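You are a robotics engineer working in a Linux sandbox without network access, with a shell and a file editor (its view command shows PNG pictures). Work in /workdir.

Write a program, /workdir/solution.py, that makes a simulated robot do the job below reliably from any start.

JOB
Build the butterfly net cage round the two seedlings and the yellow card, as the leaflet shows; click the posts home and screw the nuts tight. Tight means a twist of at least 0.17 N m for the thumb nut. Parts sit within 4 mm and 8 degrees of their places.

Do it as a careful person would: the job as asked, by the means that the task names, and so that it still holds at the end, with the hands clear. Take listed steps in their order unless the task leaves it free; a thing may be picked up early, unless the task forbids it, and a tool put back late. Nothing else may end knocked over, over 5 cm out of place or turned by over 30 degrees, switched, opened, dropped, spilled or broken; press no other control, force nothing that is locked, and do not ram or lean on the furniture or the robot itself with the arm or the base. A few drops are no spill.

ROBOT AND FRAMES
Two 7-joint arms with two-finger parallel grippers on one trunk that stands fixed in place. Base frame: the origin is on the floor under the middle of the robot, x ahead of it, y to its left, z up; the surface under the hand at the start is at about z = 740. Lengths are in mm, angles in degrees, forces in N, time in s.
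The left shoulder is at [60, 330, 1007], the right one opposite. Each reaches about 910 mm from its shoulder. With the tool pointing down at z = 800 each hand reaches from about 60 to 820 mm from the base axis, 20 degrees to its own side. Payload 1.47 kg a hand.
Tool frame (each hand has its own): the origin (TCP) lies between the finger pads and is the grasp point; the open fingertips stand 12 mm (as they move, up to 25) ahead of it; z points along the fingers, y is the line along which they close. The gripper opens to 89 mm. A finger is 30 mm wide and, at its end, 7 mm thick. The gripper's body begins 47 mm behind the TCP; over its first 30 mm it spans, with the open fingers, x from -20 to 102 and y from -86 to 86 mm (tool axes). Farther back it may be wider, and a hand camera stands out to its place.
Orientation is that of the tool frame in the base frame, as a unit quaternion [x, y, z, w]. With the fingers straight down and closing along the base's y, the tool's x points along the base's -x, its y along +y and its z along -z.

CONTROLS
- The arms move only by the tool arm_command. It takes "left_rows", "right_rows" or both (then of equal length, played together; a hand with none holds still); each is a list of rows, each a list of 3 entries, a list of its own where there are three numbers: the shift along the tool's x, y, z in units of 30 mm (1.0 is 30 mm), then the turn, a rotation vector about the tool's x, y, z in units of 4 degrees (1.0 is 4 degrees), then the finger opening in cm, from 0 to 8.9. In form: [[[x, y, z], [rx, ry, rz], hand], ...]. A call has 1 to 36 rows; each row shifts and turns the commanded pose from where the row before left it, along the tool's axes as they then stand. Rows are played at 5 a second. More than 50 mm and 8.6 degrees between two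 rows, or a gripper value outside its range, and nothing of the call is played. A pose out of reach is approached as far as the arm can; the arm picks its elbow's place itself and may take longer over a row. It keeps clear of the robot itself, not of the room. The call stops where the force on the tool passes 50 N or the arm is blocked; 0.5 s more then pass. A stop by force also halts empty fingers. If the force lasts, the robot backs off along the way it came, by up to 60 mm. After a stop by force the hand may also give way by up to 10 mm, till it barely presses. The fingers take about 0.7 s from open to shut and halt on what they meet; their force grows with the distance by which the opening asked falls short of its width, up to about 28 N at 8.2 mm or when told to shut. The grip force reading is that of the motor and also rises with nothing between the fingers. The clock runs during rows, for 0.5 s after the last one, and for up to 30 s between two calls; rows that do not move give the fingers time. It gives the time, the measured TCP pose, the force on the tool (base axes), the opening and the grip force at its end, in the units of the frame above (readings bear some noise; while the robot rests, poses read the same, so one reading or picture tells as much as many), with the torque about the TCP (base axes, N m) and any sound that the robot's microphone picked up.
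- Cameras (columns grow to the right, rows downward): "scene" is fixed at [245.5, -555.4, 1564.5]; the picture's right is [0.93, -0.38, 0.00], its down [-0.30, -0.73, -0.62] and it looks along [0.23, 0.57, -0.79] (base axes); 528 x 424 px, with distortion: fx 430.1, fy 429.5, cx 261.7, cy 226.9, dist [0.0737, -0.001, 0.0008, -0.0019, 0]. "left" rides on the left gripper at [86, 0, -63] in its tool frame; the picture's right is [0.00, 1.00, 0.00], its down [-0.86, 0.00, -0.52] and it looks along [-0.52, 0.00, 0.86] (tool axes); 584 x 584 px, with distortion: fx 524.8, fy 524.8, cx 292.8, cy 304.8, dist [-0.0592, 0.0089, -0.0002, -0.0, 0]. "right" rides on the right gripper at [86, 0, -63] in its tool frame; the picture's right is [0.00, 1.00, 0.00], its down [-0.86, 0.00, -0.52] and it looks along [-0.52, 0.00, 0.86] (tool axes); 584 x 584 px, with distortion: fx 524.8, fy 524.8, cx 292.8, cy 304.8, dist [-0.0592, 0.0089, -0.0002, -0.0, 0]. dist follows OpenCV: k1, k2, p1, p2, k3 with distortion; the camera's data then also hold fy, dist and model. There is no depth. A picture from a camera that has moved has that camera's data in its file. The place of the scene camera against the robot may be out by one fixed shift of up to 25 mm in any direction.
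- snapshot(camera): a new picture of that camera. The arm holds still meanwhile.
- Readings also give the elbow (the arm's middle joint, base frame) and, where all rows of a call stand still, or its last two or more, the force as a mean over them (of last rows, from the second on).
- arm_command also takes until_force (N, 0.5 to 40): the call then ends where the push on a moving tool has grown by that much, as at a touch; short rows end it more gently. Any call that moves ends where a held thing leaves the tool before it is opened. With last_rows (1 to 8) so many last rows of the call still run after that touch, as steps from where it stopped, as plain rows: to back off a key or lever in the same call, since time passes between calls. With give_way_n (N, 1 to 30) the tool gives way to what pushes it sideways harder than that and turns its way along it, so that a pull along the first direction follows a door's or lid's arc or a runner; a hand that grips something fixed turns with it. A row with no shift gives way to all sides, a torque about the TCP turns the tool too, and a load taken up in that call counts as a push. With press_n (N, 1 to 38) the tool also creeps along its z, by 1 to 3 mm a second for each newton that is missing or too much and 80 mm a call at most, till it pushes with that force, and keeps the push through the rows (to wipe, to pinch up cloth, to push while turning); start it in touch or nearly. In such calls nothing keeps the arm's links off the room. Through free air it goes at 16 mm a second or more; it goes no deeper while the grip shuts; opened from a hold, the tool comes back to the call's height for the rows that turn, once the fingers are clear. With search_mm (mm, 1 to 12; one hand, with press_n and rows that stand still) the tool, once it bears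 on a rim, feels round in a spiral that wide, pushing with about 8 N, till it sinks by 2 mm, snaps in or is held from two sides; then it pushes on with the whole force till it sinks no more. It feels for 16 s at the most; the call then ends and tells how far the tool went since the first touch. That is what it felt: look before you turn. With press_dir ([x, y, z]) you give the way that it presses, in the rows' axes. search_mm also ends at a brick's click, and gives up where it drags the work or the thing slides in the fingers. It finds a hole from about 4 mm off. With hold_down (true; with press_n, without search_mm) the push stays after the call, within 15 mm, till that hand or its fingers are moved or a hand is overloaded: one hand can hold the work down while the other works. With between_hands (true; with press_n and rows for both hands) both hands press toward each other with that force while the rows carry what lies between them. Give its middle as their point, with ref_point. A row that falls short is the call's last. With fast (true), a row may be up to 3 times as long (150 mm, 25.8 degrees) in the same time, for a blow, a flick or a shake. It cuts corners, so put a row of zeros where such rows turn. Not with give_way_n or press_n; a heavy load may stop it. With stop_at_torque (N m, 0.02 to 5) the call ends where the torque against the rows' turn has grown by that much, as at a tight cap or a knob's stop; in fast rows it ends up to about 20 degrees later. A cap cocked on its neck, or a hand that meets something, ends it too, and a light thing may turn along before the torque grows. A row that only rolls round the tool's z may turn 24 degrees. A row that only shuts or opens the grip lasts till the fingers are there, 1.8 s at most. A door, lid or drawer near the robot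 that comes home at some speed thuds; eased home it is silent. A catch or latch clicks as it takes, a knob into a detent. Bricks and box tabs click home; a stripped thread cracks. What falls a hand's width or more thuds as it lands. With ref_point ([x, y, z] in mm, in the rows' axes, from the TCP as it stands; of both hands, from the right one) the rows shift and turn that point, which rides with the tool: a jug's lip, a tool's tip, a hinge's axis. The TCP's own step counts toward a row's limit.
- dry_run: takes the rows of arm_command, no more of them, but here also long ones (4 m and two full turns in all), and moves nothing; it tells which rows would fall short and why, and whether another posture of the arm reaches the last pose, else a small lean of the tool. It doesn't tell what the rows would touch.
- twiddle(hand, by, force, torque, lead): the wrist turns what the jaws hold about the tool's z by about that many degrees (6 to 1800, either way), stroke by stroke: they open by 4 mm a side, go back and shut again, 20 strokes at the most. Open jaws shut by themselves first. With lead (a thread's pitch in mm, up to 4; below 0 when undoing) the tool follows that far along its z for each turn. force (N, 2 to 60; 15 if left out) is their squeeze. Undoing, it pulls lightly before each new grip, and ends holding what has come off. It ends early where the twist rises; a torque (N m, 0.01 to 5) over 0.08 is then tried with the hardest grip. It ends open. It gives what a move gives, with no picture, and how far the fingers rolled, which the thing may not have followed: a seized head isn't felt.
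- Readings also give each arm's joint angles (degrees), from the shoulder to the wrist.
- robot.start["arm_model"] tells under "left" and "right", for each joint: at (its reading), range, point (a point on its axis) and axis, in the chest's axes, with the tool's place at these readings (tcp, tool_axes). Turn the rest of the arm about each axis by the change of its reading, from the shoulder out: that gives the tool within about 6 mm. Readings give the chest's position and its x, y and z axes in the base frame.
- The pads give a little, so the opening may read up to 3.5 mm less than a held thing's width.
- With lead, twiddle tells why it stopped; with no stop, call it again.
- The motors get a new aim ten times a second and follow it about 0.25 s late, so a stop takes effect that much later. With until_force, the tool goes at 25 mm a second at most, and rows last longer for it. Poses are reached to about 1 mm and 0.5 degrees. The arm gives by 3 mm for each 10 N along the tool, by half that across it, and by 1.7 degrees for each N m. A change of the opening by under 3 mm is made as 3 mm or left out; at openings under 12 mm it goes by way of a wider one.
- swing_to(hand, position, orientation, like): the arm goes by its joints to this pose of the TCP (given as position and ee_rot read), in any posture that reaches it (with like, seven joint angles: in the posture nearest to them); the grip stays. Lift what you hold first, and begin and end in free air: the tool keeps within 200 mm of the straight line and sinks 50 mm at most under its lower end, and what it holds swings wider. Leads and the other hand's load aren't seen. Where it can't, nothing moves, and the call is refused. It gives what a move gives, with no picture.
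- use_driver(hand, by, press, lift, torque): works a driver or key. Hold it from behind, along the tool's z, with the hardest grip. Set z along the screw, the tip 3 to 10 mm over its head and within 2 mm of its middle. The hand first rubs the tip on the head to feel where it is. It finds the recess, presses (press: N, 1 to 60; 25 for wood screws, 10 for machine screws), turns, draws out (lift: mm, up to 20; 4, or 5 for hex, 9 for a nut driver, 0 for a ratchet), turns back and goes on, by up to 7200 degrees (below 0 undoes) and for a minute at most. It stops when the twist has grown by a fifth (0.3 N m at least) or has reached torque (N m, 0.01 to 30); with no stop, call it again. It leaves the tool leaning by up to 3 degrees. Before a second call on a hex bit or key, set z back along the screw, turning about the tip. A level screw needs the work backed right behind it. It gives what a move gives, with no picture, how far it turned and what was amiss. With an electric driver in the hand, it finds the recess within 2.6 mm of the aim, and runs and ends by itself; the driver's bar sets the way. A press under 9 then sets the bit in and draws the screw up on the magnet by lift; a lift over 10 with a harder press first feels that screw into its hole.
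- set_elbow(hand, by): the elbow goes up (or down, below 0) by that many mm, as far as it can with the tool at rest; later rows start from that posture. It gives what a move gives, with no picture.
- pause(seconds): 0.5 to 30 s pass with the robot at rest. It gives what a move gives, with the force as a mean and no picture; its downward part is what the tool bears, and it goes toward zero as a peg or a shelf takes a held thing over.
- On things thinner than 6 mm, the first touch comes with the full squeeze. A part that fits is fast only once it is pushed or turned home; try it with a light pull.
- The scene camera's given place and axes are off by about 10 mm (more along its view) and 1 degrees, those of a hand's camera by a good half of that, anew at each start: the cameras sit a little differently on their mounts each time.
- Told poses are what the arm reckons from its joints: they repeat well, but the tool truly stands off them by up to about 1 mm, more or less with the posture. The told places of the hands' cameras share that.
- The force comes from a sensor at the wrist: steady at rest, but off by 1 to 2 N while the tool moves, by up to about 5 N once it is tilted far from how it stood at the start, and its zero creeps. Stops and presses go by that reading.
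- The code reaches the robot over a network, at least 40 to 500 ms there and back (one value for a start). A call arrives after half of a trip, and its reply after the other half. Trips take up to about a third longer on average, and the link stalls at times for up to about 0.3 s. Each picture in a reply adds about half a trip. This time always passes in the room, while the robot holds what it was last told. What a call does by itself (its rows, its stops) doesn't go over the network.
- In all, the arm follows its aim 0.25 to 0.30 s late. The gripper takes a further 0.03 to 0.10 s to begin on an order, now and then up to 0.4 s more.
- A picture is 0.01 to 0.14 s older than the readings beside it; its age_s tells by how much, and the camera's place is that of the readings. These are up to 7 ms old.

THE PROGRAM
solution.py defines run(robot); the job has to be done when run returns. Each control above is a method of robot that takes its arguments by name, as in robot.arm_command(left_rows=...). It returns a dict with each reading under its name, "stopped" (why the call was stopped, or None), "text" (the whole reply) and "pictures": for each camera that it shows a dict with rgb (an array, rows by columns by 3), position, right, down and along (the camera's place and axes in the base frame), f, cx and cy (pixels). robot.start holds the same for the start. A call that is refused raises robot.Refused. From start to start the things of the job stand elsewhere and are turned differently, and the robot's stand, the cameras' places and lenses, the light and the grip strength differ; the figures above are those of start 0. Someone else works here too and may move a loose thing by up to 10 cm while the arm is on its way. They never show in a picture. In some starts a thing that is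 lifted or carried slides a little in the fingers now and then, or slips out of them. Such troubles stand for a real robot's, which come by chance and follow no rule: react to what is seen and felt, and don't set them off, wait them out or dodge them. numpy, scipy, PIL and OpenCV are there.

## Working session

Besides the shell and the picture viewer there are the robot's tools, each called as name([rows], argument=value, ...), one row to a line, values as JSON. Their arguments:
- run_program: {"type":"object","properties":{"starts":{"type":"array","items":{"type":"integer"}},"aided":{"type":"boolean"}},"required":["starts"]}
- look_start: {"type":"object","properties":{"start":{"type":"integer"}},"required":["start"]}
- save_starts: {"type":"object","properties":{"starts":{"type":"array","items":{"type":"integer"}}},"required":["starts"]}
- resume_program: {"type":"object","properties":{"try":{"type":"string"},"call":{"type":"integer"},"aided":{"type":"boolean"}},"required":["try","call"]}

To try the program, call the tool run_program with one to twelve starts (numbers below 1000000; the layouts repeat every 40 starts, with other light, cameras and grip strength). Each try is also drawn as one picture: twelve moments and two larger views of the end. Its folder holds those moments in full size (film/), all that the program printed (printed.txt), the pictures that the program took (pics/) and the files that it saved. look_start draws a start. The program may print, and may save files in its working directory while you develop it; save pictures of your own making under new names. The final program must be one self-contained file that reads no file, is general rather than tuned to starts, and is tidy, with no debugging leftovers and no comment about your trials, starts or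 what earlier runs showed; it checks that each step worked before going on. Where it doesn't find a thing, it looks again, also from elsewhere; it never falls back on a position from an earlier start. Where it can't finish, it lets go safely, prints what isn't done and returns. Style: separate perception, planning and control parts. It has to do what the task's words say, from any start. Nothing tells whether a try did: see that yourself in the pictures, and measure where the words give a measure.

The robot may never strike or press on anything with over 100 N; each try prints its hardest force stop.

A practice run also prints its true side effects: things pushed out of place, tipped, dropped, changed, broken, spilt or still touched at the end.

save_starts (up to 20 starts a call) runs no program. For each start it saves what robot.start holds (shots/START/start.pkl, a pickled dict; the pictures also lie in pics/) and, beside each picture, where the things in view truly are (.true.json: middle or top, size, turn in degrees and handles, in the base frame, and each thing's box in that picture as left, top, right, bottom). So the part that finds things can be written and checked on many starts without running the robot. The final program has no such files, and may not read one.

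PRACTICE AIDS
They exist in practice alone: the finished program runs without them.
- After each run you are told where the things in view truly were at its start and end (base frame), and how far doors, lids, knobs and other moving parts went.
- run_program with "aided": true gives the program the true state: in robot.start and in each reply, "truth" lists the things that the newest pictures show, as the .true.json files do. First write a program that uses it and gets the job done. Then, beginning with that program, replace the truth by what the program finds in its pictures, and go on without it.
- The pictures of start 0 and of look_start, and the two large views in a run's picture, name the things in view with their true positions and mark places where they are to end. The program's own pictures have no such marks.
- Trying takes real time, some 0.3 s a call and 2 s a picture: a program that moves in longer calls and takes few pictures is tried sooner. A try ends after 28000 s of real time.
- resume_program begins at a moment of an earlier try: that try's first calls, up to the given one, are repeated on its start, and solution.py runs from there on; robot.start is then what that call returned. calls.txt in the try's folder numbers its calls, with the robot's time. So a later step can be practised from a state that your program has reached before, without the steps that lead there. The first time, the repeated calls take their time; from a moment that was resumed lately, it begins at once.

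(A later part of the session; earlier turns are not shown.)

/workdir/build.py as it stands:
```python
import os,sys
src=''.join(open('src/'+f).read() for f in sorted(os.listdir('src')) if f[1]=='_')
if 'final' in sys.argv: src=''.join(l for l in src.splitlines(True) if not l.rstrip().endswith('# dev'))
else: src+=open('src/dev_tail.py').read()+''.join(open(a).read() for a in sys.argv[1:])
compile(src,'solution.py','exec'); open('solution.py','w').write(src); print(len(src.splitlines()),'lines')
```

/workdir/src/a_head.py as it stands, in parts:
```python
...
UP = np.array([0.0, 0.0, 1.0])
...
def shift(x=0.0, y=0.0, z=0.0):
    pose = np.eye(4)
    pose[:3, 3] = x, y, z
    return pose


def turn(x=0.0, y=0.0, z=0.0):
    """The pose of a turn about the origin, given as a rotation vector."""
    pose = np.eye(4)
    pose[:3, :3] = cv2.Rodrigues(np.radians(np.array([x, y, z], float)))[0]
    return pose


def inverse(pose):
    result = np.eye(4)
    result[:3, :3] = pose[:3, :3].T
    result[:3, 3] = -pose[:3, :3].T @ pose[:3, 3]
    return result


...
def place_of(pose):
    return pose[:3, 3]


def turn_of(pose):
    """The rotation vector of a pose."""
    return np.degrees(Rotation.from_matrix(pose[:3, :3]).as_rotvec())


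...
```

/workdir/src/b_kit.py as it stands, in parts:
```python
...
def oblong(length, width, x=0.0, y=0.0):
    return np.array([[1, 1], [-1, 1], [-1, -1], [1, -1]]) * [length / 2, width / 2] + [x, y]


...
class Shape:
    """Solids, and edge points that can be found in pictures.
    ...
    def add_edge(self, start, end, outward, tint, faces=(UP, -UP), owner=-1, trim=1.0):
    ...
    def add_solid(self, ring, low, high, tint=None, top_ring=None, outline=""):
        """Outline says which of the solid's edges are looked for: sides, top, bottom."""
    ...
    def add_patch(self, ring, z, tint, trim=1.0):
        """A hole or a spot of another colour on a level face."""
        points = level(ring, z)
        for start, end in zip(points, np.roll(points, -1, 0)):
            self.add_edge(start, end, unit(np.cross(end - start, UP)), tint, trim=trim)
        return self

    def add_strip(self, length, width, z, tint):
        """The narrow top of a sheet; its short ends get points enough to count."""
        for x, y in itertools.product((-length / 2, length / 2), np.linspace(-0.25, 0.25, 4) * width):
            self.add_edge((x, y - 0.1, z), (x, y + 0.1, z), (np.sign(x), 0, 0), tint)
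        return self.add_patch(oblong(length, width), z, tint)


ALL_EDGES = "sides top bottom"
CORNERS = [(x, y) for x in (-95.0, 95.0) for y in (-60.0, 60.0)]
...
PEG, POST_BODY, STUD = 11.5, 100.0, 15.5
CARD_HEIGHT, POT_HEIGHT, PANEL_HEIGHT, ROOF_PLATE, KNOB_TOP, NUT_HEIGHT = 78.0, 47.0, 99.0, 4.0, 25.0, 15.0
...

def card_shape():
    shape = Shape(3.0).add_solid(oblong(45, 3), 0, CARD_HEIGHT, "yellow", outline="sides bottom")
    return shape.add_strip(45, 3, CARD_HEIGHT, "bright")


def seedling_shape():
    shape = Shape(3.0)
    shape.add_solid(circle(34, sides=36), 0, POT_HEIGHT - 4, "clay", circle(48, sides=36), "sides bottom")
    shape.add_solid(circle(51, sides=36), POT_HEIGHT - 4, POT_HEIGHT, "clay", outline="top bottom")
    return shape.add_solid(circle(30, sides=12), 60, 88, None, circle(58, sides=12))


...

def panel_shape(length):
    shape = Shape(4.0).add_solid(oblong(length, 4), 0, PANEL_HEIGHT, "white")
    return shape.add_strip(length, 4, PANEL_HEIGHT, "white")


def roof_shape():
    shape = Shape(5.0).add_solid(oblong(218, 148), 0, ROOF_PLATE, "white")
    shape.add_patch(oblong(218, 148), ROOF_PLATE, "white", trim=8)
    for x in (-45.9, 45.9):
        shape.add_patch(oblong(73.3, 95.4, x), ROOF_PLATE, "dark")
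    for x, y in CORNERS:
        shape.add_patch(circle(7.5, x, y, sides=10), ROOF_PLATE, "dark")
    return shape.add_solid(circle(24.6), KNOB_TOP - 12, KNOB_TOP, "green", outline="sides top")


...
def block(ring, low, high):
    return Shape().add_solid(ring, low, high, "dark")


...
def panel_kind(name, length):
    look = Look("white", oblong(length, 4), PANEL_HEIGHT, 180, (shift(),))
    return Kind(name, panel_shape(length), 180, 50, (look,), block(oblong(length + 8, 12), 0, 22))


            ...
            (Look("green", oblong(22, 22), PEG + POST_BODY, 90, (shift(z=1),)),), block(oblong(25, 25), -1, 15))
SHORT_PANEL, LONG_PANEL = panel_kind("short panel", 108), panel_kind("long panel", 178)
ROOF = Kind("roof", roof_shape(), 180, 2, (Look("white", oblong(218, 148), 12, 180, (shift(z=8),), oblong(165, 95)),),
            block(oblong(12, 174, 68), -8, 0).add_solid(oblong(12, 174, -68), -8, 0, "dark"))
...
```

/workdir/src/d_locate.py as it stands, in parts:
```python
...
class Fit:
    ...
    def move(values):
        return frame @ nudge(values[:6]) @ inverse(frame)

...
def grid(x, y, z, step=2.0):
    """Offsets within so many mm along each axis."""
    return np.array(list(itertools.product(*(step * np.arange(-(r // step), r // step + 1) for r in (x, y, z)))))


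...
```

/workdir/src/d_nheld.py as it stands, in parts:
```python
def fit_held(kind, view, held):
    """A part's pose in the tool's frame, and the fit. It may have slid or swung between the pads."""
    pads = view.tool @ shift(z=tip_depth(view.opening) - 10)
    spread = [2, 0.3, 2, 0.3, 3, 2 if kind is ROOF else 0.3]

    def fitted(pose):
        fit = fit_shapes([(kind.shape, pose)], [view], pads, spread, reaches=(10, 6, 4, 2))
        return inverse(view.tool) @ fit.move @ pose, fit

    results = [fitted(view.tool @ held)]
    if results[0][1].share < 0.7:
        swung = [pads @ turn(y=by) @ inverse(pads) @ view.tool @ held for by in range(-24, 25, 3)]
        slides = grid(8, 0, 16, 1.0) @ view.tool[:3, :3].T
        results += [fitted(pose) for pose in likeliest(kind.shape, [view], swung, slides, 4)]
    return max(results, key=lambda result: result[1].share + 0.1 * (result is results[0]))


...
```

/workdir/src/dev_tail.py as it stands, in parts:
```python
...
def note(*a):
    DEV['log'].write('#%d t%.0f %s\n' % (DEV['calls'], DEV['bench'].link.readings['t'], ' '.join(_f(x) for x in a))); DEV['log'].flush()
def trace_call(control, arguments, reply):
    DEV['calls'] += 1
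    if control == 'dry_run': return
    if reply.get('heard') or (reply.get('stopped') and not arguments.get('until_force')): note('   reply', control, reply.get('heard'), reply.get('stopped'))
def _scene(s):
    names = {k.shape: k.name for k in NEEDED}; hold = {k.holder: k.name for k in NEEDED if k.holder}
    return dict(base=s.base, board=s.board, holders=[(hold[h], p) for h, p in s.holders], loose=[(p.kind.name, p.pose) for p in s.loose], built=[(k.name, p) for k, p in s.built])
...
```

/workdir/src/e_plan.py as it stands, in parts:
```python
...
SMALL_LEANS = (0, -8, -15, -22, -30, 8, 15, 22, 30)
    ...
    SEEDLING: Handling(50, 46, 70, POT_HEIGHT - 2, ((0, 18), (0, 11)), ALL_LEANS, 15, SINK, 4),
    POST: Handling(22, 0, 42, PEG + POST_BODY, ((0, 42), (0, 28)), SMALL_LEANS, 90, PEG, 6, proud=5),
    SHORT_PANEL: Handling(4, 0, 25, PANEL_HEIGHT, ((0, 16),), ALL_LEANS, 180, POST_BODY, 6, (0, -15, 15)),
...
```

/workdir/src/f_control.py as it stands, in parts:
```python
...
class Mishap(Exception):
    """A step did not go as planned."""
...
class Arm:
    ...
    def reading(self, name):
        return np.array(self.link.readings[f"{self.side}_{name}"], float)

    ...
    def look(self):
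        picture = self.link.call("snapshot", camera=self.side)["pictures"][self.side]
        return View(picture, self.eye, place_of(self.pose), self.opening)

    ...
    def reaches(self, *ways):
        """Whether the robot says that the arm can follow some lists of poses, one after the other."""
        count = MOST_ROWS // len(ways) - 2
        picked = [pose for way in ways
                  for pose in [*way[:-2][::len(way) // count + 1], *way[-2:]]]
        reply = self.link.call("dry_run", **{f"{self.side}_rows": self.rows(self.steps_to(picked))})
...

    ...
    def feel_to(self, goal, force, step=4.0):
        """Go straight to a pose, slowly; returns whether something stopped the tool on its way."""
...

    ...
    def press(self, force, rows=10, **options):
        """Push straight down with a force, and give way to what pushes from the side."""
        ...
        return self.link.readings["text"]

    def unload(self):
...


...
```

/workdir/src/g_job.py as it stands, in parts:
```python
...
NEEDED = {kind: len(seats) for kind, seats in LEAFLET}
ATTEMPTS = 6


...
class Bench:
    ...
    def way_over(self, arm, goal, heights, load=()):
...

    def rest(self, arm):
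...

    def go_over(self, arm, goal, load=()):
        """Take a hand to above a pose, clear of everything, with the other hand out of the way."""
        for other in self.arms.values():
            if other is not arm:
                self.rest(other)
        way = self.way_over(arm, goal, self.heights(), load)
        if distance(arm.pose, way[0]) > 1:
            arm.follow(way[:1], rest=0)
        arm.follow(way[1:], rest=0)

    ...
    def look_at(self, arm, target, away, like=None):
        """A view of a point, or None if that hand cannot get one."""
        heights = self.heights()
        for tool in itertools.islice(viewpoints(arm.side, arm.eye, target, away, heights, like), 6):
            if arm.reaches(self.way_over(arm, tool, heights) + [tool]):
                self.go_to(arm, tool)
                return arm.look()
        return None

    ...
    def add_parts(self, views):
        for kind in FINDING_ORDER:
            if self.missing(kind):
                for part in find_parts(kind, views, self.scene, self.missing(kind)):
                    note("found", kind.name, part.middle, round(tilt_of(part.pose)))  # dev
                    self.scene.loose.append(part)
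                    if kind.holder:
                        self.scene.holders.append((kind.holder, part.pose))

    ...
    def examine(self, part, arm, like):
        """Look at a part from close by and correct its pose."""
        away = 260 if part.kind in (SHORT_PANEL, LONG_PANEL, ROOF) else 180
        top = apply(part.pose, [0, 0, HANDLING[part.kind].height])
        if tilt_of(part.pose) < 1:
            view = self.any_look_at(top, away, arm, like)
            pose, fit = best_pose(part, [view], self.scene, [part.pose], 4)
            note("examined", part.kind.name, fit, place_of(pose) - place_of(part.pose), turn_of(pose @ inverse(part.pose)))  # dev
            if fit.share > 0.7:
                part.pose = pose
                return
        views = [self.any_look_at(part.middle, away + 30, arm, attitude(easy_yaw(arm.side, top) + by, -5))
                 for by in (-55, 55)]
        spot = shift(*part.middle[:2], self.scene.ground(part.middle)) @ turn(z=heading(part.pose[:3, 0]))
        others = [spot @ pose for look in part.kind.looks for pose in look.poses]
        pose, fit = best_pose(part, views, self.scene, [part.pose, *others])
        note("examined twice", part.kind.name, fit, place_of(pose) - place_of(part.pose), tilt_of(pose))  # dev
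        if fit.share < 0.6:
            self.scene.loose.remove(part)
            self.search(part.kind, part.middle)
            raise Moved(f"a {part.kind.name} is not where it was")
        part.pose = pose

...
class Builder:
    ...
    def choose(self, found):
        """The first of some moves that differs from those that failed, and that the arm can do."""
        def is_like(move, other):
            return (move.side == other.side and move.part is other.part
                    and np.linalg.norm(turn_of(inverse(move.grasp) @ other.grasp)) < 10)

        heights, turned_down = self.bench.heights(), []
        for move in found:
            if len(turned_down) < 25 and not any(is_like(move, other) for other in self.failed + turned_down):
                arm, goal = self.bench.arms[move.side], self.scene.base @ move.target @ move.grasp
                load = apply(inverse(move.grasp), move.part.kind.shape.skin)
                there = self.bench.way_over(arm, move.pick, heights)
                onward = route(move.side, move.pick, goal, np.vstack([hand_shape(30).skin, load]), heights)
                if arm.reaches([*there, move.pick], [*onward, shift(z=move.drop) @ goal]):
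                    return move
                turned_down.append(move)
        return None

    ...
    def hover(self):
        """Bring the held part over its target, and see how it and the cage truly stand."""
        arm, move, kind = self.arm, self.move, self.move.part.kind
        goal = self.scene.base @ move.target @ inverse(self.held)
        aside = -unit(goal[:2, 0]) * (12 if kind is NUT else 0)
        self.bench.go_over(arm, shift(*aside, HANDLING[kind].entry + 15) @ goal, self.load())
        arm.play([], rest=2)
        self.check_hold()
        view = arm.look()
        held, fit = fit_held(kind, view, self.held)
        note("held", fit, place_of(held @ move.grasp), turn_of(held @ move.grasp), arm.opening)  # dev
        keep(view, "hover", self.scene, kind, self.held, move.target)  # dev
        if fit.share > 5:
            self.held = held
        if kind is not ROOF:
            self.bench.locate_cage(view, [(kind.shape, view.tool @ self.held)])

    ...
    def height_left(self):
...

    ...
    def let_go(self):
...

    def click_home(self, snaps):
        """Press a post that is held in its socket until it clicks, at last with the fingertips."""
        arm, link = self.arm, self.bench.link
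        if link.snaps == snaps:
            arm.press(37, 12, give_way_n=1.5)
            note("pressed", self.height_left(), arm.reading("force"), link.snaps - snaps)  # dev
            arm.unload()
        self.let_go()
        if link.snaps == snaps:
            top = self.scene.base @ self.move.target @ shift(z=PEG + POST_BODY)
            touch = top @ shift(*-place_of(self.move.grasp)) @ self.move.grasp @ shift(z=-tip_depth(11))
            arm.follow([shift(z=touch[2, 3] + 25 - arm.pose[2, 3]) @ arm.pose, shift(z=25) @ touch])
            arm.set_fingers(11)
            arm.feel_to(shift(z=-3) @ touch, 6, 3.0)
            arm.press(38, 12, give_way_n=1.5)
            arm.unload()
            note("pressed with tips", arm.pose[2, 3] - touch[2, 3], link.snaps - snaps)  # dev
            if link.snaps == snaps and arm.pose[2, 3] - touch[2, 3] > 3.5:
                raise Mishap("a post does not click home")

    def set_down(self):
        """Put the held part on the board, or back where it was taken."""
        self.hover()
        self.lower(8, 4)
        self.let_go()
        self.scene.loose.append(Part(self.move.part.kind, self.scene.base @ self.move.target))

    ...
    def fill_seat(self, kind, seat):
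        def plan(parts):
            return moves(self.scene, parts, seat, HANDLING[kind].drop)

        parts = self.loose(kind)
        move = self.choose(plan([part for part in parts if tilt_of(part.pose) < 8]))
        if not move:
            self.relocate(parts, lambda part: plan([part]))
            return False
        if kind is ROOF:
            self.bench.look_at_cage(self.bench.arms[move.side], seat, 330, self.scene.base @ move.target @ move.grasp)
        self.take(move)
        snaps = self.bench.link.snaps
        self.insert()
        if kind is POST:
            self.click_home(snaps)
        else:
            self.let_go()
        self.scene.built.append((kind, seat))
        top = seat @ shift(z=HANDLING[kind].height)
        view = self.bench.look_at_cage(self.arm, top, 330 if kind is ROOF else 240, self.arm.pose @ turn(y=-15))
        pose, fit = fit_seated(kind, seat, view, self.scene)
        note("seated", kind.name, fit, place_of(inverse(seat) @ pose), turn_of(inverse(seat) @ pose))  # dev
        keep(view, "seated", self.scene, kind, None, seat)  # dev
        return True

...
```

View /workdir/v/m.png

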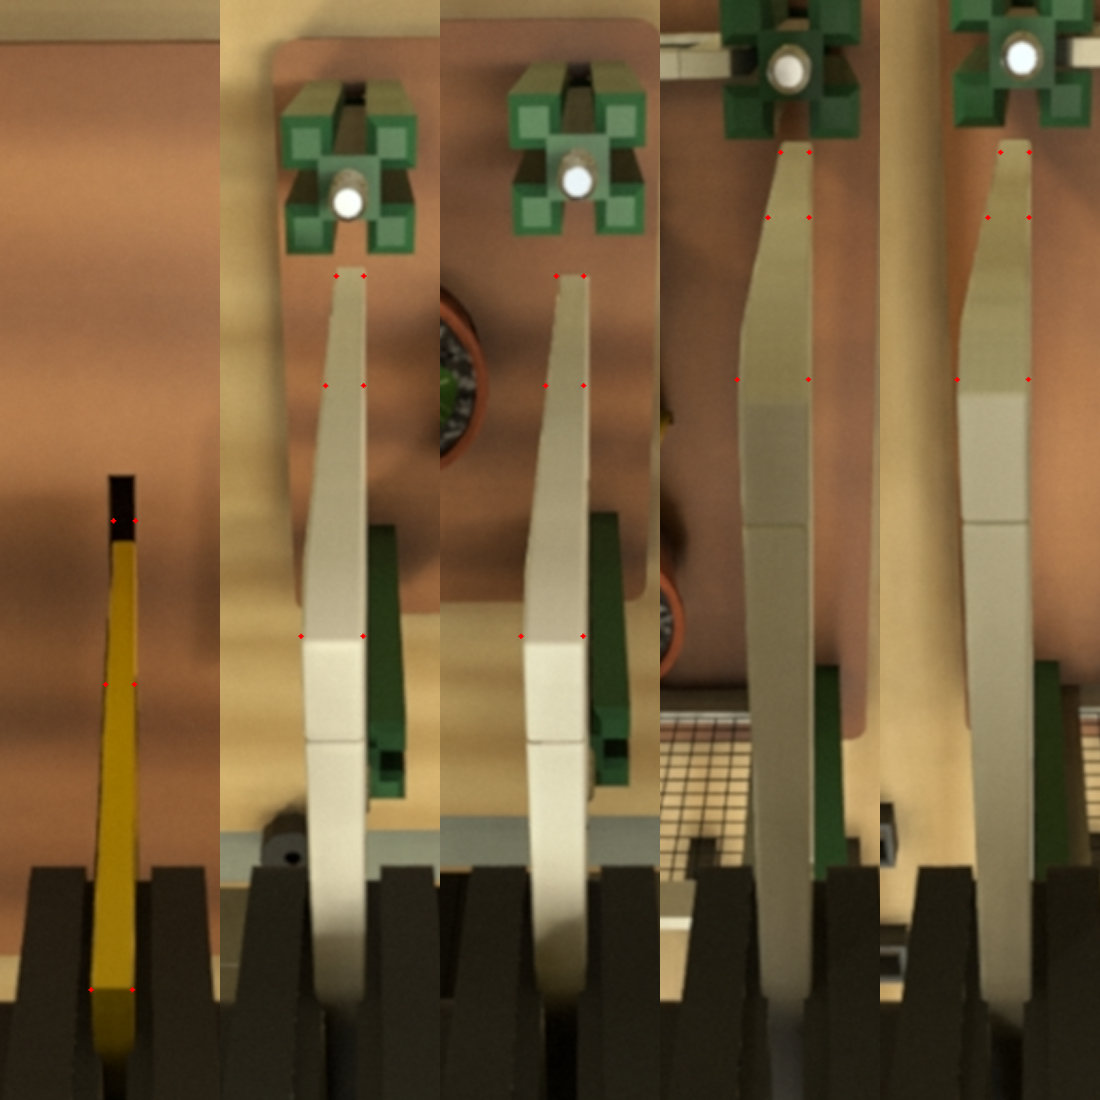

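```bash
cd /workdir && cat > ed.py <<'EOF'
def sub(path,a,b):
    path='/workdir/src/'+path; s=open(path).read(); assert s.count(a)==1,(path,s.count(a),a); open(path,'w').write(s.replace(a,b))
def cut(path,a,b,new):
    path='/workdir/src/'+path; s=open(path).read(); i=s.index(a); j=s.index(b,i) if b else len(s); open(path,'w').write(s[:i]+new+s[j:])
EOF
python3 - <<'EOF'
from ed import *
cut('b_kit.py','def card_shape','def seedling_shape','''def card_shape():
    shape = Shape(3.0).add_solid(oblong(45, 3), 9, CARD_HEIGHT, "yellow", outline="sides")
    shape.add_solid(oblong(37, 3), 0, 9, "yellow", oblong(45, 3))
    return shape.add_cross_edges(45, 3, 9, "yellow").add_strip(45, 3, CARD_HEIGHT, "bright")


''')
cut('b_kit.py','    def add_strip','ALL_EDGES =','''    def add_cross_edges(self, length, width, z, tint, outward=1, faces=lambda end: (end, -UP)):
        """Short edges across both ends of a sheet, with points enough to count."""
        for x, y in itertools.product((-length / 2, length / 2), np.linspace(-0.25, 0.25, 4) * width):
            end = np.array([np.sign(x), 0, 0])
            self.add_edge((x, y - 0.1, z), (x, y + 0.1, z), outward * end - 0.2 * UP, tint, faces(end))
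        return self

    def add_strip(self, length, width, z, tint):
        """The narrow top of a sheet."""
        return self.add_cross_edges(length, width, z, tint, faces=lambda end: (UP, -UP)).add_patch(oblong(length, width), z, tint)


''')
cut('b_kit.py','def panel_shape','def roof_shape','''def panel_shape(length):
    shape = Shape(4.0).add_solid(oblong(length, 4), 0, PANEL_HEIGHT, "white")
    return shape.add_strip(length, 4, PANEL_HEIGHT, "white")


''')
sub('b_kit.py','panel_kind("short panel", 108), panel_kind("long panel", 178)','panel_kind("short panel", 103), panel_kind("long panel", 173)')
sub('b_kit.py','block(oblong(length + 8, 12), 0, 22)','block(oblong(length + 13, 12), 0, 22)')
sub('b_kit.py','(shift(z=8),), oblong(165, 95)','(shift(z=8), shift()), oblong(165, 95)')
sub('e_plan.py','((0, 42), (0, 28)), SMALL_LEANS, 90, PEG, 6, proud=5)','((0, 52),), (0, -8, -15, -22, 8, 15), 90, PEG, 6, proud=3)')
sub('d_nheld.py','''        swung = [pads @ turn(y=by) @ inverse(pads) @ view.tool @ held for by in range(-24, 25, 3)]
''','''        swung = [pads @ turn(y=y, z=z) @ inverse(pads) @ view.tool @ held
                 for y in range(-18, 19, 3) for z in (range(-9, 10, 3) if kind is ROOF else [0])]
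''')
sub('d_nheld.py','grid(8, 0, 16, 1.0)','grid(6, 0, 14, 1.5)')
sub('g_job.py','''        if fit.share > 5:
''','''        if fit.share > 0.6 and kind is ROOF:
''')
sub('g_job.py','''    def go_over(self, arm, goal, load=()):
        """Take a hand to above a pose, clear of everything, with the other hand out of the way."""
        for other in self.arms.values():
            if other is not arm:
                self.rest(other)
''','''    def make_room(self, arm):
        for other in self.arms.values():
            if other is not arm:
                self.rest(other)

    def go_over(self, arm, goal, load=()):
        """Take a hand to above a pose, clear of everything, with the other hand out of the way."""
        self.make_room(arm)
''')
sub('g_job.py','''            if arm.reaches(self.way_over(arm, tool, heights) + [tool]):
''','''            self.make_room(arm)
            if arm.reaches(self.way_over(arm, tool, heights) + [tool]):
''')
sub('g_job.py','''                there = self.bench.way_over(arm, move.pick, heights)
''','''                self.bench.make_room(arm)
                there = self.bench.way_over(arm, move.pick, heights)
''')
sub('g_job.py','''                    if kind.holder:
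''','''                    if kind.holder and sum(shape is kind.holder for shape, _ in self.scene.holders) < NEEDED[kind]:
''')
sub('g_job.py','''        others = [spot @ pose for look in part.kind.looks for pose in look.poses]
''','''        others = [spot @ turn(z=by) @ pose for look in part.kind.looks for pose in look.poses
                  for by in (range(-12, 13, 3) if look.period else [0])]
''')
cut('g_job.py','    def click_home','    def set_down','''    def click_home(self, snaps):
        """Push a post that is held in its socket until it clicks. Its stud bears on the palm."""
        arm, link = self.arm, self.bench.link
        if link.snaps == snaps:
            arm.feel_to(shift(z=-36) @ arm.pose, 34 - max(arm.reading("force")[2], 0), 1.5)
            note("pushed", self.height_left(), arm.reading("force"), link.snaps - snaps)  # dev
        for _ in range(2):
            if link.snaps == snaps:
                arm.press(38, 15, give_way_n=1.5)
                note("pressed", self.height_left(), arm.reading("force"), link.snaps - snaps)  # dev
        if abs(arm.reading("force")[2]) > 8:
            arm.unload()
        if link.snaps == snaps:
            raise Mishap("a post does not click home")

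''')
sub('g_job.py','''            self.click_home(snaps)
        else:
            self.let_go()
''','''            self.click_home(snaps)
        self.let_go()
''')
sub('g_job.py','place_of(held @ move.grasp), turn_of(held @ move.grasp), arm.opening)','place_of(move.grasp @ held), turn_of(move.grasp @ held), arm.opening)')
sub('dev_tail.py',"    if control == 'dry_run': return\n","    if control == 'dry_run':\n        if 'every row' not in reply['text']: note('   dry', reply['text'][:150])\n        return\n")
sub('g_job.py','ATTEMPTS = 6','ATTEMPTS = 6\nATTEMPTS = 2.5  # dev')
EOF
python3 build.py
```

```text
1783 lines
```

run_program(starts=[6,1,14,22,0,29], aided=true)

```text
start 6: the program ran to its end; ended at 711 s after 468 calls; force stops 1, the hardest at 50 N; side effects: none; picture: runs/021_start6/film.png
truly, at the start (base frame, mm): yellow pest card middle [539.0, -385.0, 789.0], turned -90.0 degrees; cauliflower seedling middle [456.0, 173.0, 794.0], turned 27.0 degrees; cauliflower seedling middle [507.0, 289.0, 794.0], turned -7.0 degrees; long net panel middle [679.0, -290.0, 799.0], turned -90.0 degrees; long net panel middle [624.0, -290.0, 799.0], turned -90.0 degrees; short net panel middle [569.0, -255.0, 799.0], turned -90.0 degrees; short net panel middle [514.0, -255.0, 799.0], turned -90.0 degrees; net roof middle [629.0, 255.0, 771.0], turned -90.0 degrees; corner post middle [429.0, -190.0, 814.0], turned -90.0 degrees; corner post middle [429.0, -255.0, 814.0], turned -90.0 degrees; corner post middle [429.0, -320.0, 814.0], turned -90.0 degrees; corner post middle [429.0, -385.0, 814.0], turned -90.0 degrees; thumb nut middle [384.0, 19.0, 757.0], turned -6.0 degrees; thumb nut middle [409.0, 347.0, 757.0], turned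 -167.0 degrees; thumb nut middle [391.0, 397.0, 757.0], turned -179.0 degrees; thumb nut middle [370.0, 101.0, 757.0], turned -11.0 degrees
truly, at the end (base frame, mm): yellow pest card middle [556.0, -18.0, 794.0], turned -1.0 degrees; cauliflower seedling middle [557.0, 27.0, 799.0], turned 41.0 degrees; cauliflower seedling middle [556.0, -69.0, 799.0], turned -68.0 degrees; long net panel middle [497.0, -19.0, 817.0], turned -91.0 degrees; long net panel middle [616.0, -22.0, 818.0], turned -91.0 degrees; short net panel middle [558.0, 73.0, 817.0], turned 179.0 degrees; short net panel middle [554.0, -116.0, 818.0], turned 179.0 degrees; net roof middle [555.0, -21.0, 881.0], turned -91.0 degrees; corner post middle [618.0, 72.0, 820.0], turned -1.0 degrees; corner post middle [614.0, -118.0, 820.0], turned 179.0 degrees; corner post middle [494.0, -115.0, 820.0], turned -91.0 degrees; corner post middle [498.0, 75.0, 820.0], turned 89.0 degrees; thumb nut middle [386.0, 19.0, 757.0], turned -6.0 degrees; thumb nut middle [411.0, 347.0, 757.0], turned -168.0 degrees; thumb nut middle [393.0, 397.0, 757.0], turned -179.0 degrees; thumb nut middle [372.0, 101.0, 757.0], turned -11.0 degrees
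Trying again: the left arm did not get there: out of reach.
Trying again: a roof is not to be found.
Trying again: a roof is not to be found.
Not done: a roof is not to be found.

start 1: the program ran to its end; ended at 592 s after 295 calls; force stops 0; side effects: none; picture: runs/021_start1/film.png
truly, at the start (base frame, mm): yellow pest card middle [639.0, -235.0, 789.0], turned -90.0 degrees; cauliflower seedling middle [589.0, 320.0, 794.0], turned -90.0 degrees; cauliflower seedling middle [589.0, 410.0, 794.0], turned -50.0 degrees; long net panel middle [779.0, -140.0, 799.0], turned -90.0 degrees; long net panel middle [724.0, -140.0, 799.0], turned -90.0 degrees; short net panel middle [669.0, -105.0, 799.0], turned -90.0 degrees; short net panel middle [614.0, -105.0, 799.0], turned -90.0 degrees; net roof middle [729.0, 405.0, 771.0], turned -90.0 degrees; corner post middle [529.0, -40.0, 814.0], turned -90.0 degrees; corner post middle [529.0, -105.0, 814.0], turned -90.0 degrees; corner post middle [529.0, -170.0, 814.0], turned -90.0 degrees; corner post middle [529.0, -235.0, 814.0], turned -90.0 degrees; thumb nut middle [513.0, 444.0, 757.0], turned -8.0 degrees; thumb nut middle [459.0, 513.0, 750.0], turned 51.0 degrees; thumb nut middle [592.0, 499.0, 757.0], turned 8.0 degrees; thumb nut middle [456.0, 188.0, 747.0], turned -133.0 degrees
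truly, at the end (base frame, mm): yellow pest card middle [501.0, 11.0, 751.0], turned -174.0 degrees; cauliflower seedling middle [589.0, 320.0, 794.0], turned -90.0 degrees; cauliflower seedling middle [589.0, 410.0, 794.0], turned -50.0 degrees; long net panel middle [779.0, -140.0, 799.0], turned -90.0 degrees; long net panel middle [724.0, -140.0, 799.0], turned -90.0 degrees; short net panel middle [669.0, -105.0, 799.0], turned -90.0 degrees; short net panel middle [614.0, -105.0, 799.0], turned -90.0 degrees; net roof middle [729.0, 405.0, 771.0], turned -90.0 degrees; corner post middle [529.0, -40.0, 814.0], turned -90.0 degrees; corner post middle [529.0, -105.0, 814.0], turned -90.0 degrees; corner post middle [529.0, -170.0, 814.0], turned -90.0 degrees; corner post middle [529.0, -235.0, 814.0], turned -90.0 degrees; thumb nut middle [513.0, 444.0, 757.0], turned -8.0 degrees; thumb nut middle [459.0, 513.0, 750.0], turned 51.0 degrees; thumb nut middle [592.0, 499.0, 757.0], turned 8.0 degrees; thumb nut middle [456.0, 188.0, 747.0], turned -133.0 degrees
Trying again: the right arm did not get there: out of reach.
Trying again: a yellow card is not where it was.
Trying again: a yellow card is not to be found.
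Not done: a yellow card is not to be found.

start 14: the program ran to its end; ended at 719 s after 488 calls; force stops 0; side effects: none; picture: runs/021_start14/film.png
truly, at the start (base frame, mm): yellow pest card middle [489.0, -285.0, 789.0], turned -90.0 degrees; cauliflower seedling middle [452.0, 250.0, 794.0], turned -135.0 degrees; cauliflower seedling middle [337.0, 96.0, 794.0], turned -131.0 degrees; long net panel middle [629.0, -190.0, 799.0], turned -90.0 degrees; long net panel middle [574.0, -190.0, 799.0], turned -90.0 degrees; short net panel middle [519.0, -155.0, 799.0], turned -90.0 degrees; short net panel middle [464.0, -155.0, 799.0], turned -90.0 degrees; net roof middle [579.0, 355.0, 771.0], turned -90.0 degrees; corner post middle [379.0, -90.0, 814.0], turned -90.0 degrees; corner post middle [379.0, -155.0, 814.0], turned -90.0 degrees; corner post middle [379.0, -220.0, 814.0], turned -90.0 degrees; corner post middle [379.0, -285.0, 814.0], turned -90.0 degrees; thumb nut middle [342.0, 508.0, 757.0], turned 32.0 degrees; thumb nut middle [465.0, 368.0, 757.0], turned 75.0 degrees; thumb nut middle [338.0, 251.0, 757.0], turned 26.0 degrees; thumb nut middle [454.0, 444.0, 757.0], turned -45.0 degrees
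truly, at the end (base frame, mm): yellow pest card middle [516.0, 83.0, 794.0], turned 180.0 degrees; cauliflower seedling middle [515.0, 32.0, 799.0], turned -180.0 degrees; cauliflower seedling middle [517.0, 126.0, 799.0], turned -27.0 degrees; long net panel middle [632.0, -192.0, 799.0], turned -90.0 degrees; long net panel middle [524.0, -193.0, 774.0], turned -90.0 degrees; short net panel middle [516.0, -14.0, 817.0], turned 0.0 degrees; short net panel middle [517.0, 176.0, 817.0], turned 0.0 degrees; net roof middle [582.0, 353.0, 771.0], turned -90.0 degrees; corner post middle [455.0, -15.0, 820.0], turned -90.0 degrees; corner post middle [457.0, 175.0, 820.0], turned -1.0 degrees; corner post middle [577.0, 174.0, 820.0], turned 0.0 degrees; corner post middle [575.0, -16.0, 820.0], turned -90.0 degrees; thumb nut middle [345.0, 506.0, 757.0], turned 32.0 degrees; thumb nut middle [468.0, 366.0, 757.0], turned 75.0 degrees; thumb nut middle [341.0, 249.0, 757.0], turned 26.0 degrees; thumb nut middle [457.0, 442.0, 757.0], turned -45.0 degrees
Trying again: the right arm did not get there: out of reach.
Trying again: a corner post is a little off.
Trying again: the right arm did not get there: out of reach.
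Trying again: a long panel is not where it was.
Trying again: a long panel is not where it was.
Trying again: a long panel is a little off.
Trying again: the long panel is not in the fingers.
Not done: the long panel is not in the fingers.

start 22: the program ran to its end; ended at 1100 s after 567 calls; force stops 2, the hardest at 50 N; side effects: none; picture: runs/021_start22/film.png
truly, at the start (base frame, mm): yellow pest card middle [489.0, -435.0, 789.0], turned -90.0 degrees; cauliflower seedling middle [446.0, 107.0, 794.0], turned 78.0 degrees; cauliflower seedling middle [353.0, -87.0, 794.0], turned -12.0 degrees; long net panel middle [629.0, -340.0, 799.0], turned -90.0 degrees; long net panel middle [574.0, -340.0, 799.0], turned -90.0 degrees; short net panel middle [519.0, -305.0, 799.0], turned -90.0 degrees; short net panel middle [464.0, -305.0, 799.0], turned -90.0 degrees; net roof middle [579.0, 205.0, 771.0], turned -90.0 degrees; corner post middle [379.0, -240.0, 814.0], turned -90.0 degrees; corner post middle [379.0, -305.0, 814.0], turned -90.0 degrees; corner post middle [379.0, -370.0, 814.0], turned -90.0 degrees; corner post middle [379.0, -435.0, 814.0], turned -90.0 degrees; thumb nut middle [408.0, 216.0, 757.0], turned -156.0 degrees; thumb nut middle [359.0, 283.0, 757.0], turned 71.0 degrees; thumb nut middle [381.0, 38.0, 757.0], turned 156.0 degrees; thumb nut middle [331.0, 331.0, 757.0], turned -170.0 degrees
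truly, at the end (base frame, mm): yellow pest card middle [516.0, -70.0, 794.0], turned 0.0 degrees; cauliflower seedling middle [515.0, -118.0, 799.0], turned 48.0 degrees; cauliflower seedling middle [517.0, -23.0, 799.0], turned 3.0 degrees; long net panel middle [629.0, -340.0, 799.0], turned -90.0 degrees; long net panel middle [574.0, -340.0, 799.0], turned -90.0 degrees; short net panel middle [519.0, -305.0, 799.0], turned -90.0 degrees; short net panel middle [464.0, -305.0, 799.0], turned -90.0 degrees; net roof middle [579.0, 205.0, 771.0], turned -90.0 degrees; corner post middle [577.0, 24.0, 820.0], turned 0.0 degrees; corner post middle [456.0, -165.0, 820.0], turned -90.0 degrees; corner post middle [380.0, -334.0, 761.0], turned 113.0 degrees; corner post middle [576.0, -166.0, 820.0], turned 0.0 degrees; thumb nut middle [408.0, 216.0, 757.0], turned -156.0 degrees; thumb nut middle [359.0, 283.0, 757.0], turned 71.0 degrees; thumb nut middle [381.0, 38.0, 757.0], turned 156.0 degrees; thumb nut middle [331.0, 331.0, 757.0], turned -170.0 degrees
Trying again: a post does not click home.
Trying again: a corner post is not where it was.
Trying again: a corner post is not to be found.
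Trying again: a corner post is not to be found.
Not done: a corner post is not to be found.

start 0: the program ran to its end; ended at 1180 s after 754 calls; force stops 1, the hardest at 50 N; side effects: none; picture: runs/021_start0/film.png
truly, at the start (base frame, mm): yellow pest card middle [489.0, -385.0, 789.0], turned -90.0 degrees; cauliflower seedling middle [439.0, 170.0, 794.0], turned -90.0 degrees; cauliflower seedling middle [370.0, 54.0, 794.0], turned 178.0 degrees; long net panel middle [629.0, -290.0, 799.0], turned -90.0 degrees; long net panel middle [574.0, -290.0, 799.0], turned -90.0 degrees; short net panel middle [519.0, -255.0, 799.0], turned -90.0 degrees; short net panel middle [464.0, -255.0, 799.0], turned -90.0 degrees; net roof middle [579.0, 255.0, 771.0], turned -90.0 degrees; corner post middle [379.0, -190.0, 814.0], turned -90.0 degrees; corner post middle [379.0, -255.0, 814.0], turned -90.0 degrees; corner post middle [379.0, -320.0, 814.0], turned -90.0 degrees; corner post middle [379.0, -385.0, 814.0], turned -90.0 degrees; thumb nut middle [348.0, 418.0, 751.0], turned -13.0 degrees; thumb nut middle [394.0, 392.0, 757.0], turned -23.0 degrees; thumb nut middle [342.0, 187.0, 757.0], turned 1.0 degrees; cage base middle [514.0, -20.0, 759.0], turned -90.0 degrees
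truly, at the end (base frame, mm): yellow pest card middle [515.0, -23.0, 794.0], turned -2.0 degrees; cauliflower seedling middle [516.0, 28.0, 799.0], turned -92.0 degrees; cauliflower seedling middle [513.0, -67.0, 799.0], turned 161.0 degrees; long net panel middle [574.0, -21.0, 817.0], turned -92.0 degrees; short net panel middle [518.0, 76.0, 817.0], turned 178.0 degrees; short net panel middle [512.0, -114.0, 817.0], turned 178.0 degrees; net roof middle [514.0, -18.0, 881.0], turned -92.0 degrees; corner post middle [572.0, -116.0, 820.0], turned -91.0 degrees; corner post middle [452.0, -113.0, 820.0], turned -92.0 degrees; thumb nut middle [457.0, 77.0, 884.0], turned -29.0 degrees; thumb nut middle [572.0, -116.0, 884.0], turned -146.0 degrees; thumb nut middle [452.0, -113.0, 884.0], turned -113.0 degrees
Trying again: the left arm did not get there: stopped in row 7 (left hand): the held thing left the tool; the commanded pose is now the measured one.
Trying again: the left arm did not get there: stopped in row 5 (left hand): the held thing left the tool; the commanded pose is now the measured one.
Trying again: the left arm did not get there: stopped in row 7 (left hand): the held thing left the tool; the commanded pose is now the measured one.
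Trying again: no hand can look there.
Not done: no hand can look there.

start 29: the program ran to its end; ended at 1170 s after 694 calls; force stops 1, the hardest at 62 N; side effects: none; picture: runs/021_start29/film.png
truly, at the start (base frame, mm): yellow pest card middle [489.0, -385.0, 789.0], turned -90.0 degrees; cauliflower seedling middle [439.0, 170.0, 794.0], turned -90.0 degrees; cauliflower seedling middle [335.0, 465.0, 764.0], turned -3.0 degrees; long net panel middle [629.0, -290.0, 799.0], turned -90.0 degrees; long net panel middle [574.0, -290.0, 799.0], turned -90.0 degrees; short net panel middle [519.0, -255.0, 799.0], turned -90.0 degrees; short net panel middle [464.0, -255.0, 799.0], turned -90.0 degrees; net roof middle [579.0, 255.0, 771.0], turned -90.0 degrees; corner post middle [379.0, -190.0, 814.0], turned -90.0 degrees; corner post middle [379.0, -255.0, 814.0], turned -90.0 degrees; corner post middle [379.0, -320.0, 814.0], turned -90.0 degrees; corner post middle [379.0, -385.0, 814.0], turned -90.0 degrees; thumb nut middle [322.0, 171.0, 757.0], turned -80.0 degrees; thumb nut middle [333.0, 49.0, 757.0], turned 94.0 degrees; thumb nut middle [461.0, 382.0, 757.0], turned 55.0 degrees; thumb nut middle [332.0, 296.0, 757.0], turned -107.0 degrees
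truly, at the end (base frame, mm): yellow pest card middle [515.0, -18.0, 794.0], turned 0.0 degrees; cauliflower seedling middle [516.0, -66.0, 799.0], turned -120.0 degrees; cauliflower seedling middle [515.0, 29.0, 799.0], turned 169.0 degrees; long net panel middle [630.0, -290.0, 799.0], turned -90.0 degrees; long net panel middle [575.0, -290.0, 799.0], turned -90.0 degrees; short net panel middle [520.0, -256.0, 799.0], turned -90.0 degrees; short net panel middle [516.0, -113.0, 817.0], turned -180.0 degrees; net roof middle [580.0, 255.0, 771.0], turned -90.0 degrees; corner post middle [576.0, -113.0, 820.0], turned -89.0 degrees; corner post middle [456.0, -114.0, 820.0], turned -90.0 degrees; corner post middle [455.0, 76.0, 820.0], turned 1.0 degrees; thumb nut middle [323.0, 171.0, 757.0], turned -80.0 degrees; thumb nut middle [334.0, 49.0, 757.0], turned 94.0 degrees; thumb nut middle [462.0, 382.0, 757.0], turned 55.0 degrees; thumb nut middle [333.0, 296.0, 757.0], turned -108.0 degrees
Trying again: the right arm did not get there: stopped in row 1 (right hand): the held thing left the tool; the commanded pose is now the measured one.
Trying again: a short panel is not to be found.
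Trying again: a short panel is not where it was.
Trying again: a short panel is not to be found.
Not done: a short panel is not to be found.
```

```bash
cd /workdir; for s in 6 1 14; do echo "== $s"; grep -v -E "found|calibrated| cage " runs/021_start$s/log.txt | cut -c1-200 | tail -n $([ $s = 14 ] && echo 52 || echo 22); done
```

```text
== 6
#362 t528 gripped 4.00 [-0.1  0.  -0.1] [-0.5  0.6  0.4]
#366 t536 held [1.00/18] [-0.2 -0.   0.3] [ 0.   0.2 -0.1] 4.00
#368 t545 lowered -0.05 [ 0.2 -0.3  3. ] [-0.1  0.4 -0. ]
#374 t552 seated short panel [0.94/56] [ 0.1  0.2 -0.1] [-0.3  0.3 -0.1]
#375 t552 take long panel right 0.80 [ 623.7 -272.9  857.8] -89.97 [ 8.  0. -0.]
#379 t561 examined long panel [1.00/89] [ 0.3 -0.6  0. ] [ 0.   0.  -0.1]
#391 t577 gripped 4.00 [ 0.1  0.1 -0.2] [-0.   0.4 -0.1]
#395 t583 held [0.86/24] [ 0.2 -0.1  0.3] [ 0.  -0.4 -0. ] 4.00
#397 t591 lowered 0.17 [-0.6  1.9  3.9] [ 0.6 -0.7  0.2]
#402 t597 seated long panel [0.83/69] [-0.3  0.1  0.7] [-0.2 -0.4 -0. ]
#403 t597 take long panel right 0.50 [ 678.7 -271.6  857.9] -89.99 [ 0. -0.  0.]
#407 t602 examined long panel [1.00/84] [ 0.3 -0.5  0. ] [ 0.   0.  -0.1]
#419 t618 gripped 4.00 [-0.1 -0.1  0.1] [ 0.3 -0.2  0.2]
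#423 t624 held [0.81/21] [ 2.8 -0.   0.7] [ 0.  -1.  -0.2] 4.00
#430 t638 lowered -0.23 [-0.2 -0.1  0.6] [ 0.1  0.7 -0.2]
#435 t643 seated long panel [1.00/63] [ 0.  -0.1  0.7] [ 0.2 -0.1  0. ]
#442 t658 take roof left 0.00 [629.6 255.1 795.2] 164.83 [ 0. -0.  0.]
#446 t664 examined roof [0.99/289] [0.3 0.4 0. ] [ 0.  0. -0.]
#451 t671 gripped 24.80 [-0.2  0.8  0.2] [-0.  -0.3  0.2]
#455 t677 held [0.84/81] [-0.5 -0.5  0.8] [-0.5  0.4 -0. ] 24.80
#461 t686 lowered 2.86 [-0.3  1.1  0.6] [ 0.7 -0.6  2.9]
#462 t700 searched 1.56 [-9.3 -2.8  1.6]
== 1
#76 t128 take yellow card right 1.10 [ 639.5 -236.   829.5] -89.88 [22.  0. -0.]
#80 t138 examined yellow card [1.00/39] [-0.2 -0.3  0. ] [ 0.   0.  -0.2]
#92 t156 gripped 2.80 [ 0.  -0.9  0.2] [-0.1  0.4 -0.2]
#102 t181 lowered -0.57 [-0.3 -0.6  0.8] [ 0.1  0.7 -0.6]
#104 t183    dry right hand would fall short: row 23, 24, 25, 26 (row 23: joint 1 at its end (1 is at the shoulder); short by 39.0 mm and 10.0 degrees; another posture
#105 t183 take yellow card right 0.70 [ 639.3 -235.2  829.7] -90.12 [ 0. -0.  0.]
#109 t188 examined yellow card [0.92/36] [0.3 0.1 0. ] [0.  0.  0.2]
#116 t199 gripped 2.80 [-0.1  0.   0. ] [-0.1 -0.3 -0.2]
#120 t209 held [1.00/25] [2.3 0.1 0.1] [ 0.1 -1.4  0. ] 2.80
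#127 t221 lowered -0.08 [0.  0.  0.6] [-0.4  0.4 -0.1]
#131 t231 take yellow card left 0.10 [504.   50.  829.7] 180.00 [ 0. -0.  0.]
#135 t240 examined yellow card [0.13/5] [-4.9 -2.6  0. ] [0.  0.  1.8]
#143 t257 examined twice yellow card [0.13/15] [-3.7 -9.6  0. ] 0.00
== 14
#249 t347    reply arm_command snap stopped in row 18 (right hand): the force on the tool changed by as much as was asked; the commanded pose now lies on the row's line, as far along as the tool got
#249 t347 pushed -2.71 [ 0.6  0.  -3.1] 1
#251 t348    dry right hand would fall short: row 9, 10 (row 9: joint 1 at its end (1 is at the shoulder); short by 15.0 mm and 0.0 degrees; another posture of the arm
#256 t353 seated corner post [0.83/44] [ 0.5  0.2 -0.7] [ 0.4 -0.3 -1.4]
#257 t353    dry right hand would fall short: row 26, 27, 28, 29 (row 26: joint 1 at its end (1 is at the shoulder); short by 19.0 mm and 0.0 degrees; another posture 
#258 t353    dry right hand would fall short: row 22, 23, 24 (row 22: joint 1 at its end (1 is at the shoulder); short by 17.0 mm and 0.0 degrees; another posture of t
#261 t360 take corner post left 0.20 [ 379.9 -155.1  835.6] 90.07 [ 0. -0.  0.]
#265 t369 examined corner post [0.86/37] [-0.3  0.5  0. ] [0.  0.  0.2]
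#280 t386 gripped 22.10 [-0.1  0.   0.5] [ 0.4 -0.2  0.4]
#284 t393 held [0.82/22] [ 0.1  0.  -0.8] [-0.4 -0.  -0. ] 22.10
#291 t402 lowered 1.89 [ 0.3 -0.2  0.4] [ 0.3 -0.3  1.9]
#292 t405    reply arm_command snap stopped in row 12 (left hand): the force on the tool changed by as much as was asked; the commanded pose now lies on the row's line, as far along as the tool got
#292 t405 pushed -4.81 [0. 0. 2.] 1
#298 t410 seated corner post [1.00/54] [-0.   0.4 -2.2] [-0.4  0.  -0. ]
#299 t410 take corner post left -0.10 [379.9 -90.  835.6] 90.99 [ 0. -0.  0.]
#303 t416 examined corner post [0.83/41] [ 2.5 -3.4  0. ] [ 0.   0.  -0.7]
#304 t416 take corner post left -0.10 [382.4 -93.4 835.6] 90.31 [ 0. -0.  0.]
#308 t419 examined corner post [0.80/36] [ 0.2 -0.2  0. ] [ 0.   0.  -0.5]
#314 t426 gripped 22.10 [ 0.4 -0.2  0. ] [-0.2  0.  -0.2]
#318 t430 held [0.79/20] [-0.2  2.1 -0.5] [ 0.8  0.1 -0. ] 22.10
#320 t434 lowered 1.35 [-0.1 -0.1  0.5] [ 0.4 -0.8  1.3]
#321 t438    reply arm_command snap stopped in row 16 (left hand): the force on the tool changed by as much as was asked; the commanded pose now lies on the row's line, as far along as the tool got
#321 t438 pushed -4.35 [-2.3 -0.6  1.8] 1
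#327 t444 seated corner post [1.00/55] [ 0.3 -0.  -2. ] [-0.1  0.2  0.1]
#328 t444 take short panel left 0.10 [ 464.5 -154.9  857.7] 89.99 [ 0. -0.  0.]
#332 t447 examined short panel [1.00/59] [ 3.1 -2.4  0. ] [ 0.   0.  -0.2]
#339 t456 gripped 3.80 [ 0.1 -0.1  0.1] [0.1 0.1 0.1]
#343 t463 held [0.88/16] [ 0.7  0.  -0. ] [ 0.  -0.1 -0. ] 3.80
#346 t472 lowered 0.54 [0.3 0.1 0.5] [0.3 0.2 0.5]
#352 t478 seated short panel [1.00/38] [-0.1 -0.2  0.1] [ 0.3 -0.  -0.1]
#353 t478 take short panel left 0.20 [ 519.4 -154.9  857.7] 90.02 [ 0. -0.  0.]
#357 t484 examined short panel [1.00/60] [ 3.1 -2.1  0. ] [ 0.   0.  -0.3]
#362 t491 gripped 3.80 [0.5 0.1 0.3] [-0.2  0.4  0.2]
#366 t498 held [0.96/18] [ 1.6 -0.  -0.3] [ 0.  -0.9 -0. ] 3.80
#373 t511 lowered 1.06 [0.  0.  0.4] [-0.1  0.2  1.1]
#379 t518 seated short panel [0.75/37] [-0.1 -0.3  0. ] [ 0.4 -0.1  0.1]
#382 t526 take long panel right 0.70 [ 574.3 -173.3  857.6] -89.99 [ 8.  0. -0.]
#386 t533 examined long panel [1.00/88] [ 2.3 -2.7  0. ] [ 0.   0.  -0.1]
#392 t542 gripped 3.80 [ 0.2 -0.3 -0.2] [ 0.1  0.4 -0. ]
#398 t553 lowered 22.08 [ 0.  -0.1  0.5] [ 0.1 -0.2 22.1]
#400 t555    dry right hand would fall short: row 16, 17, 18 (row 16: joint 1 at its end (1 is at the shoulder); short by 23.0 mm and 0.0 degrees; another posture of t
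#403 t564 take long panel left 1.00 [ 576.6 -207.5  857.1] 89.88 [-22.   0.   0.]
#407 t572 examined long panel [0.45/42] [-3.1  3.5  0. ] [0.  0.  0.2]
#415 t583 examined twice long panel [0.43/73] [-3.4  1.8  0. ] 0.00
#444 t641 take long panel left 0.30 [ 501.6 -169.2  857.7] 90.23 [ 0. -0.  0.]
#448 t649 examined long panel [0.57/52] [-3.6  1.7  0. ] [ 0.   0.  -0.2]
#456 t661 examined twice long panel [0.37/64] [6.1 5.9 0. ] 0.00
#469 t689 take long panel left 0.50 [ 509.6 -194.8  857.6] 90.12 [-8. -0.  0.]
#473 t697 examined long panel [0.71/66] [-0.3 -4.4  0. ] [0. 0. 0.]
#474 t697 take long panel left 0.50 [ 509.3 -199.3  857.6] 90.13 [-8. -0.  0.]
#478 t700 examined long panel [0.71/65] [-0.1 -0.7  0. ] [ 0.   0.  -0.1]
#486 t710 gripped 0.00 [ 0.4 -0.1 -0.3] [ 0.4  0.3 -0. ]
```

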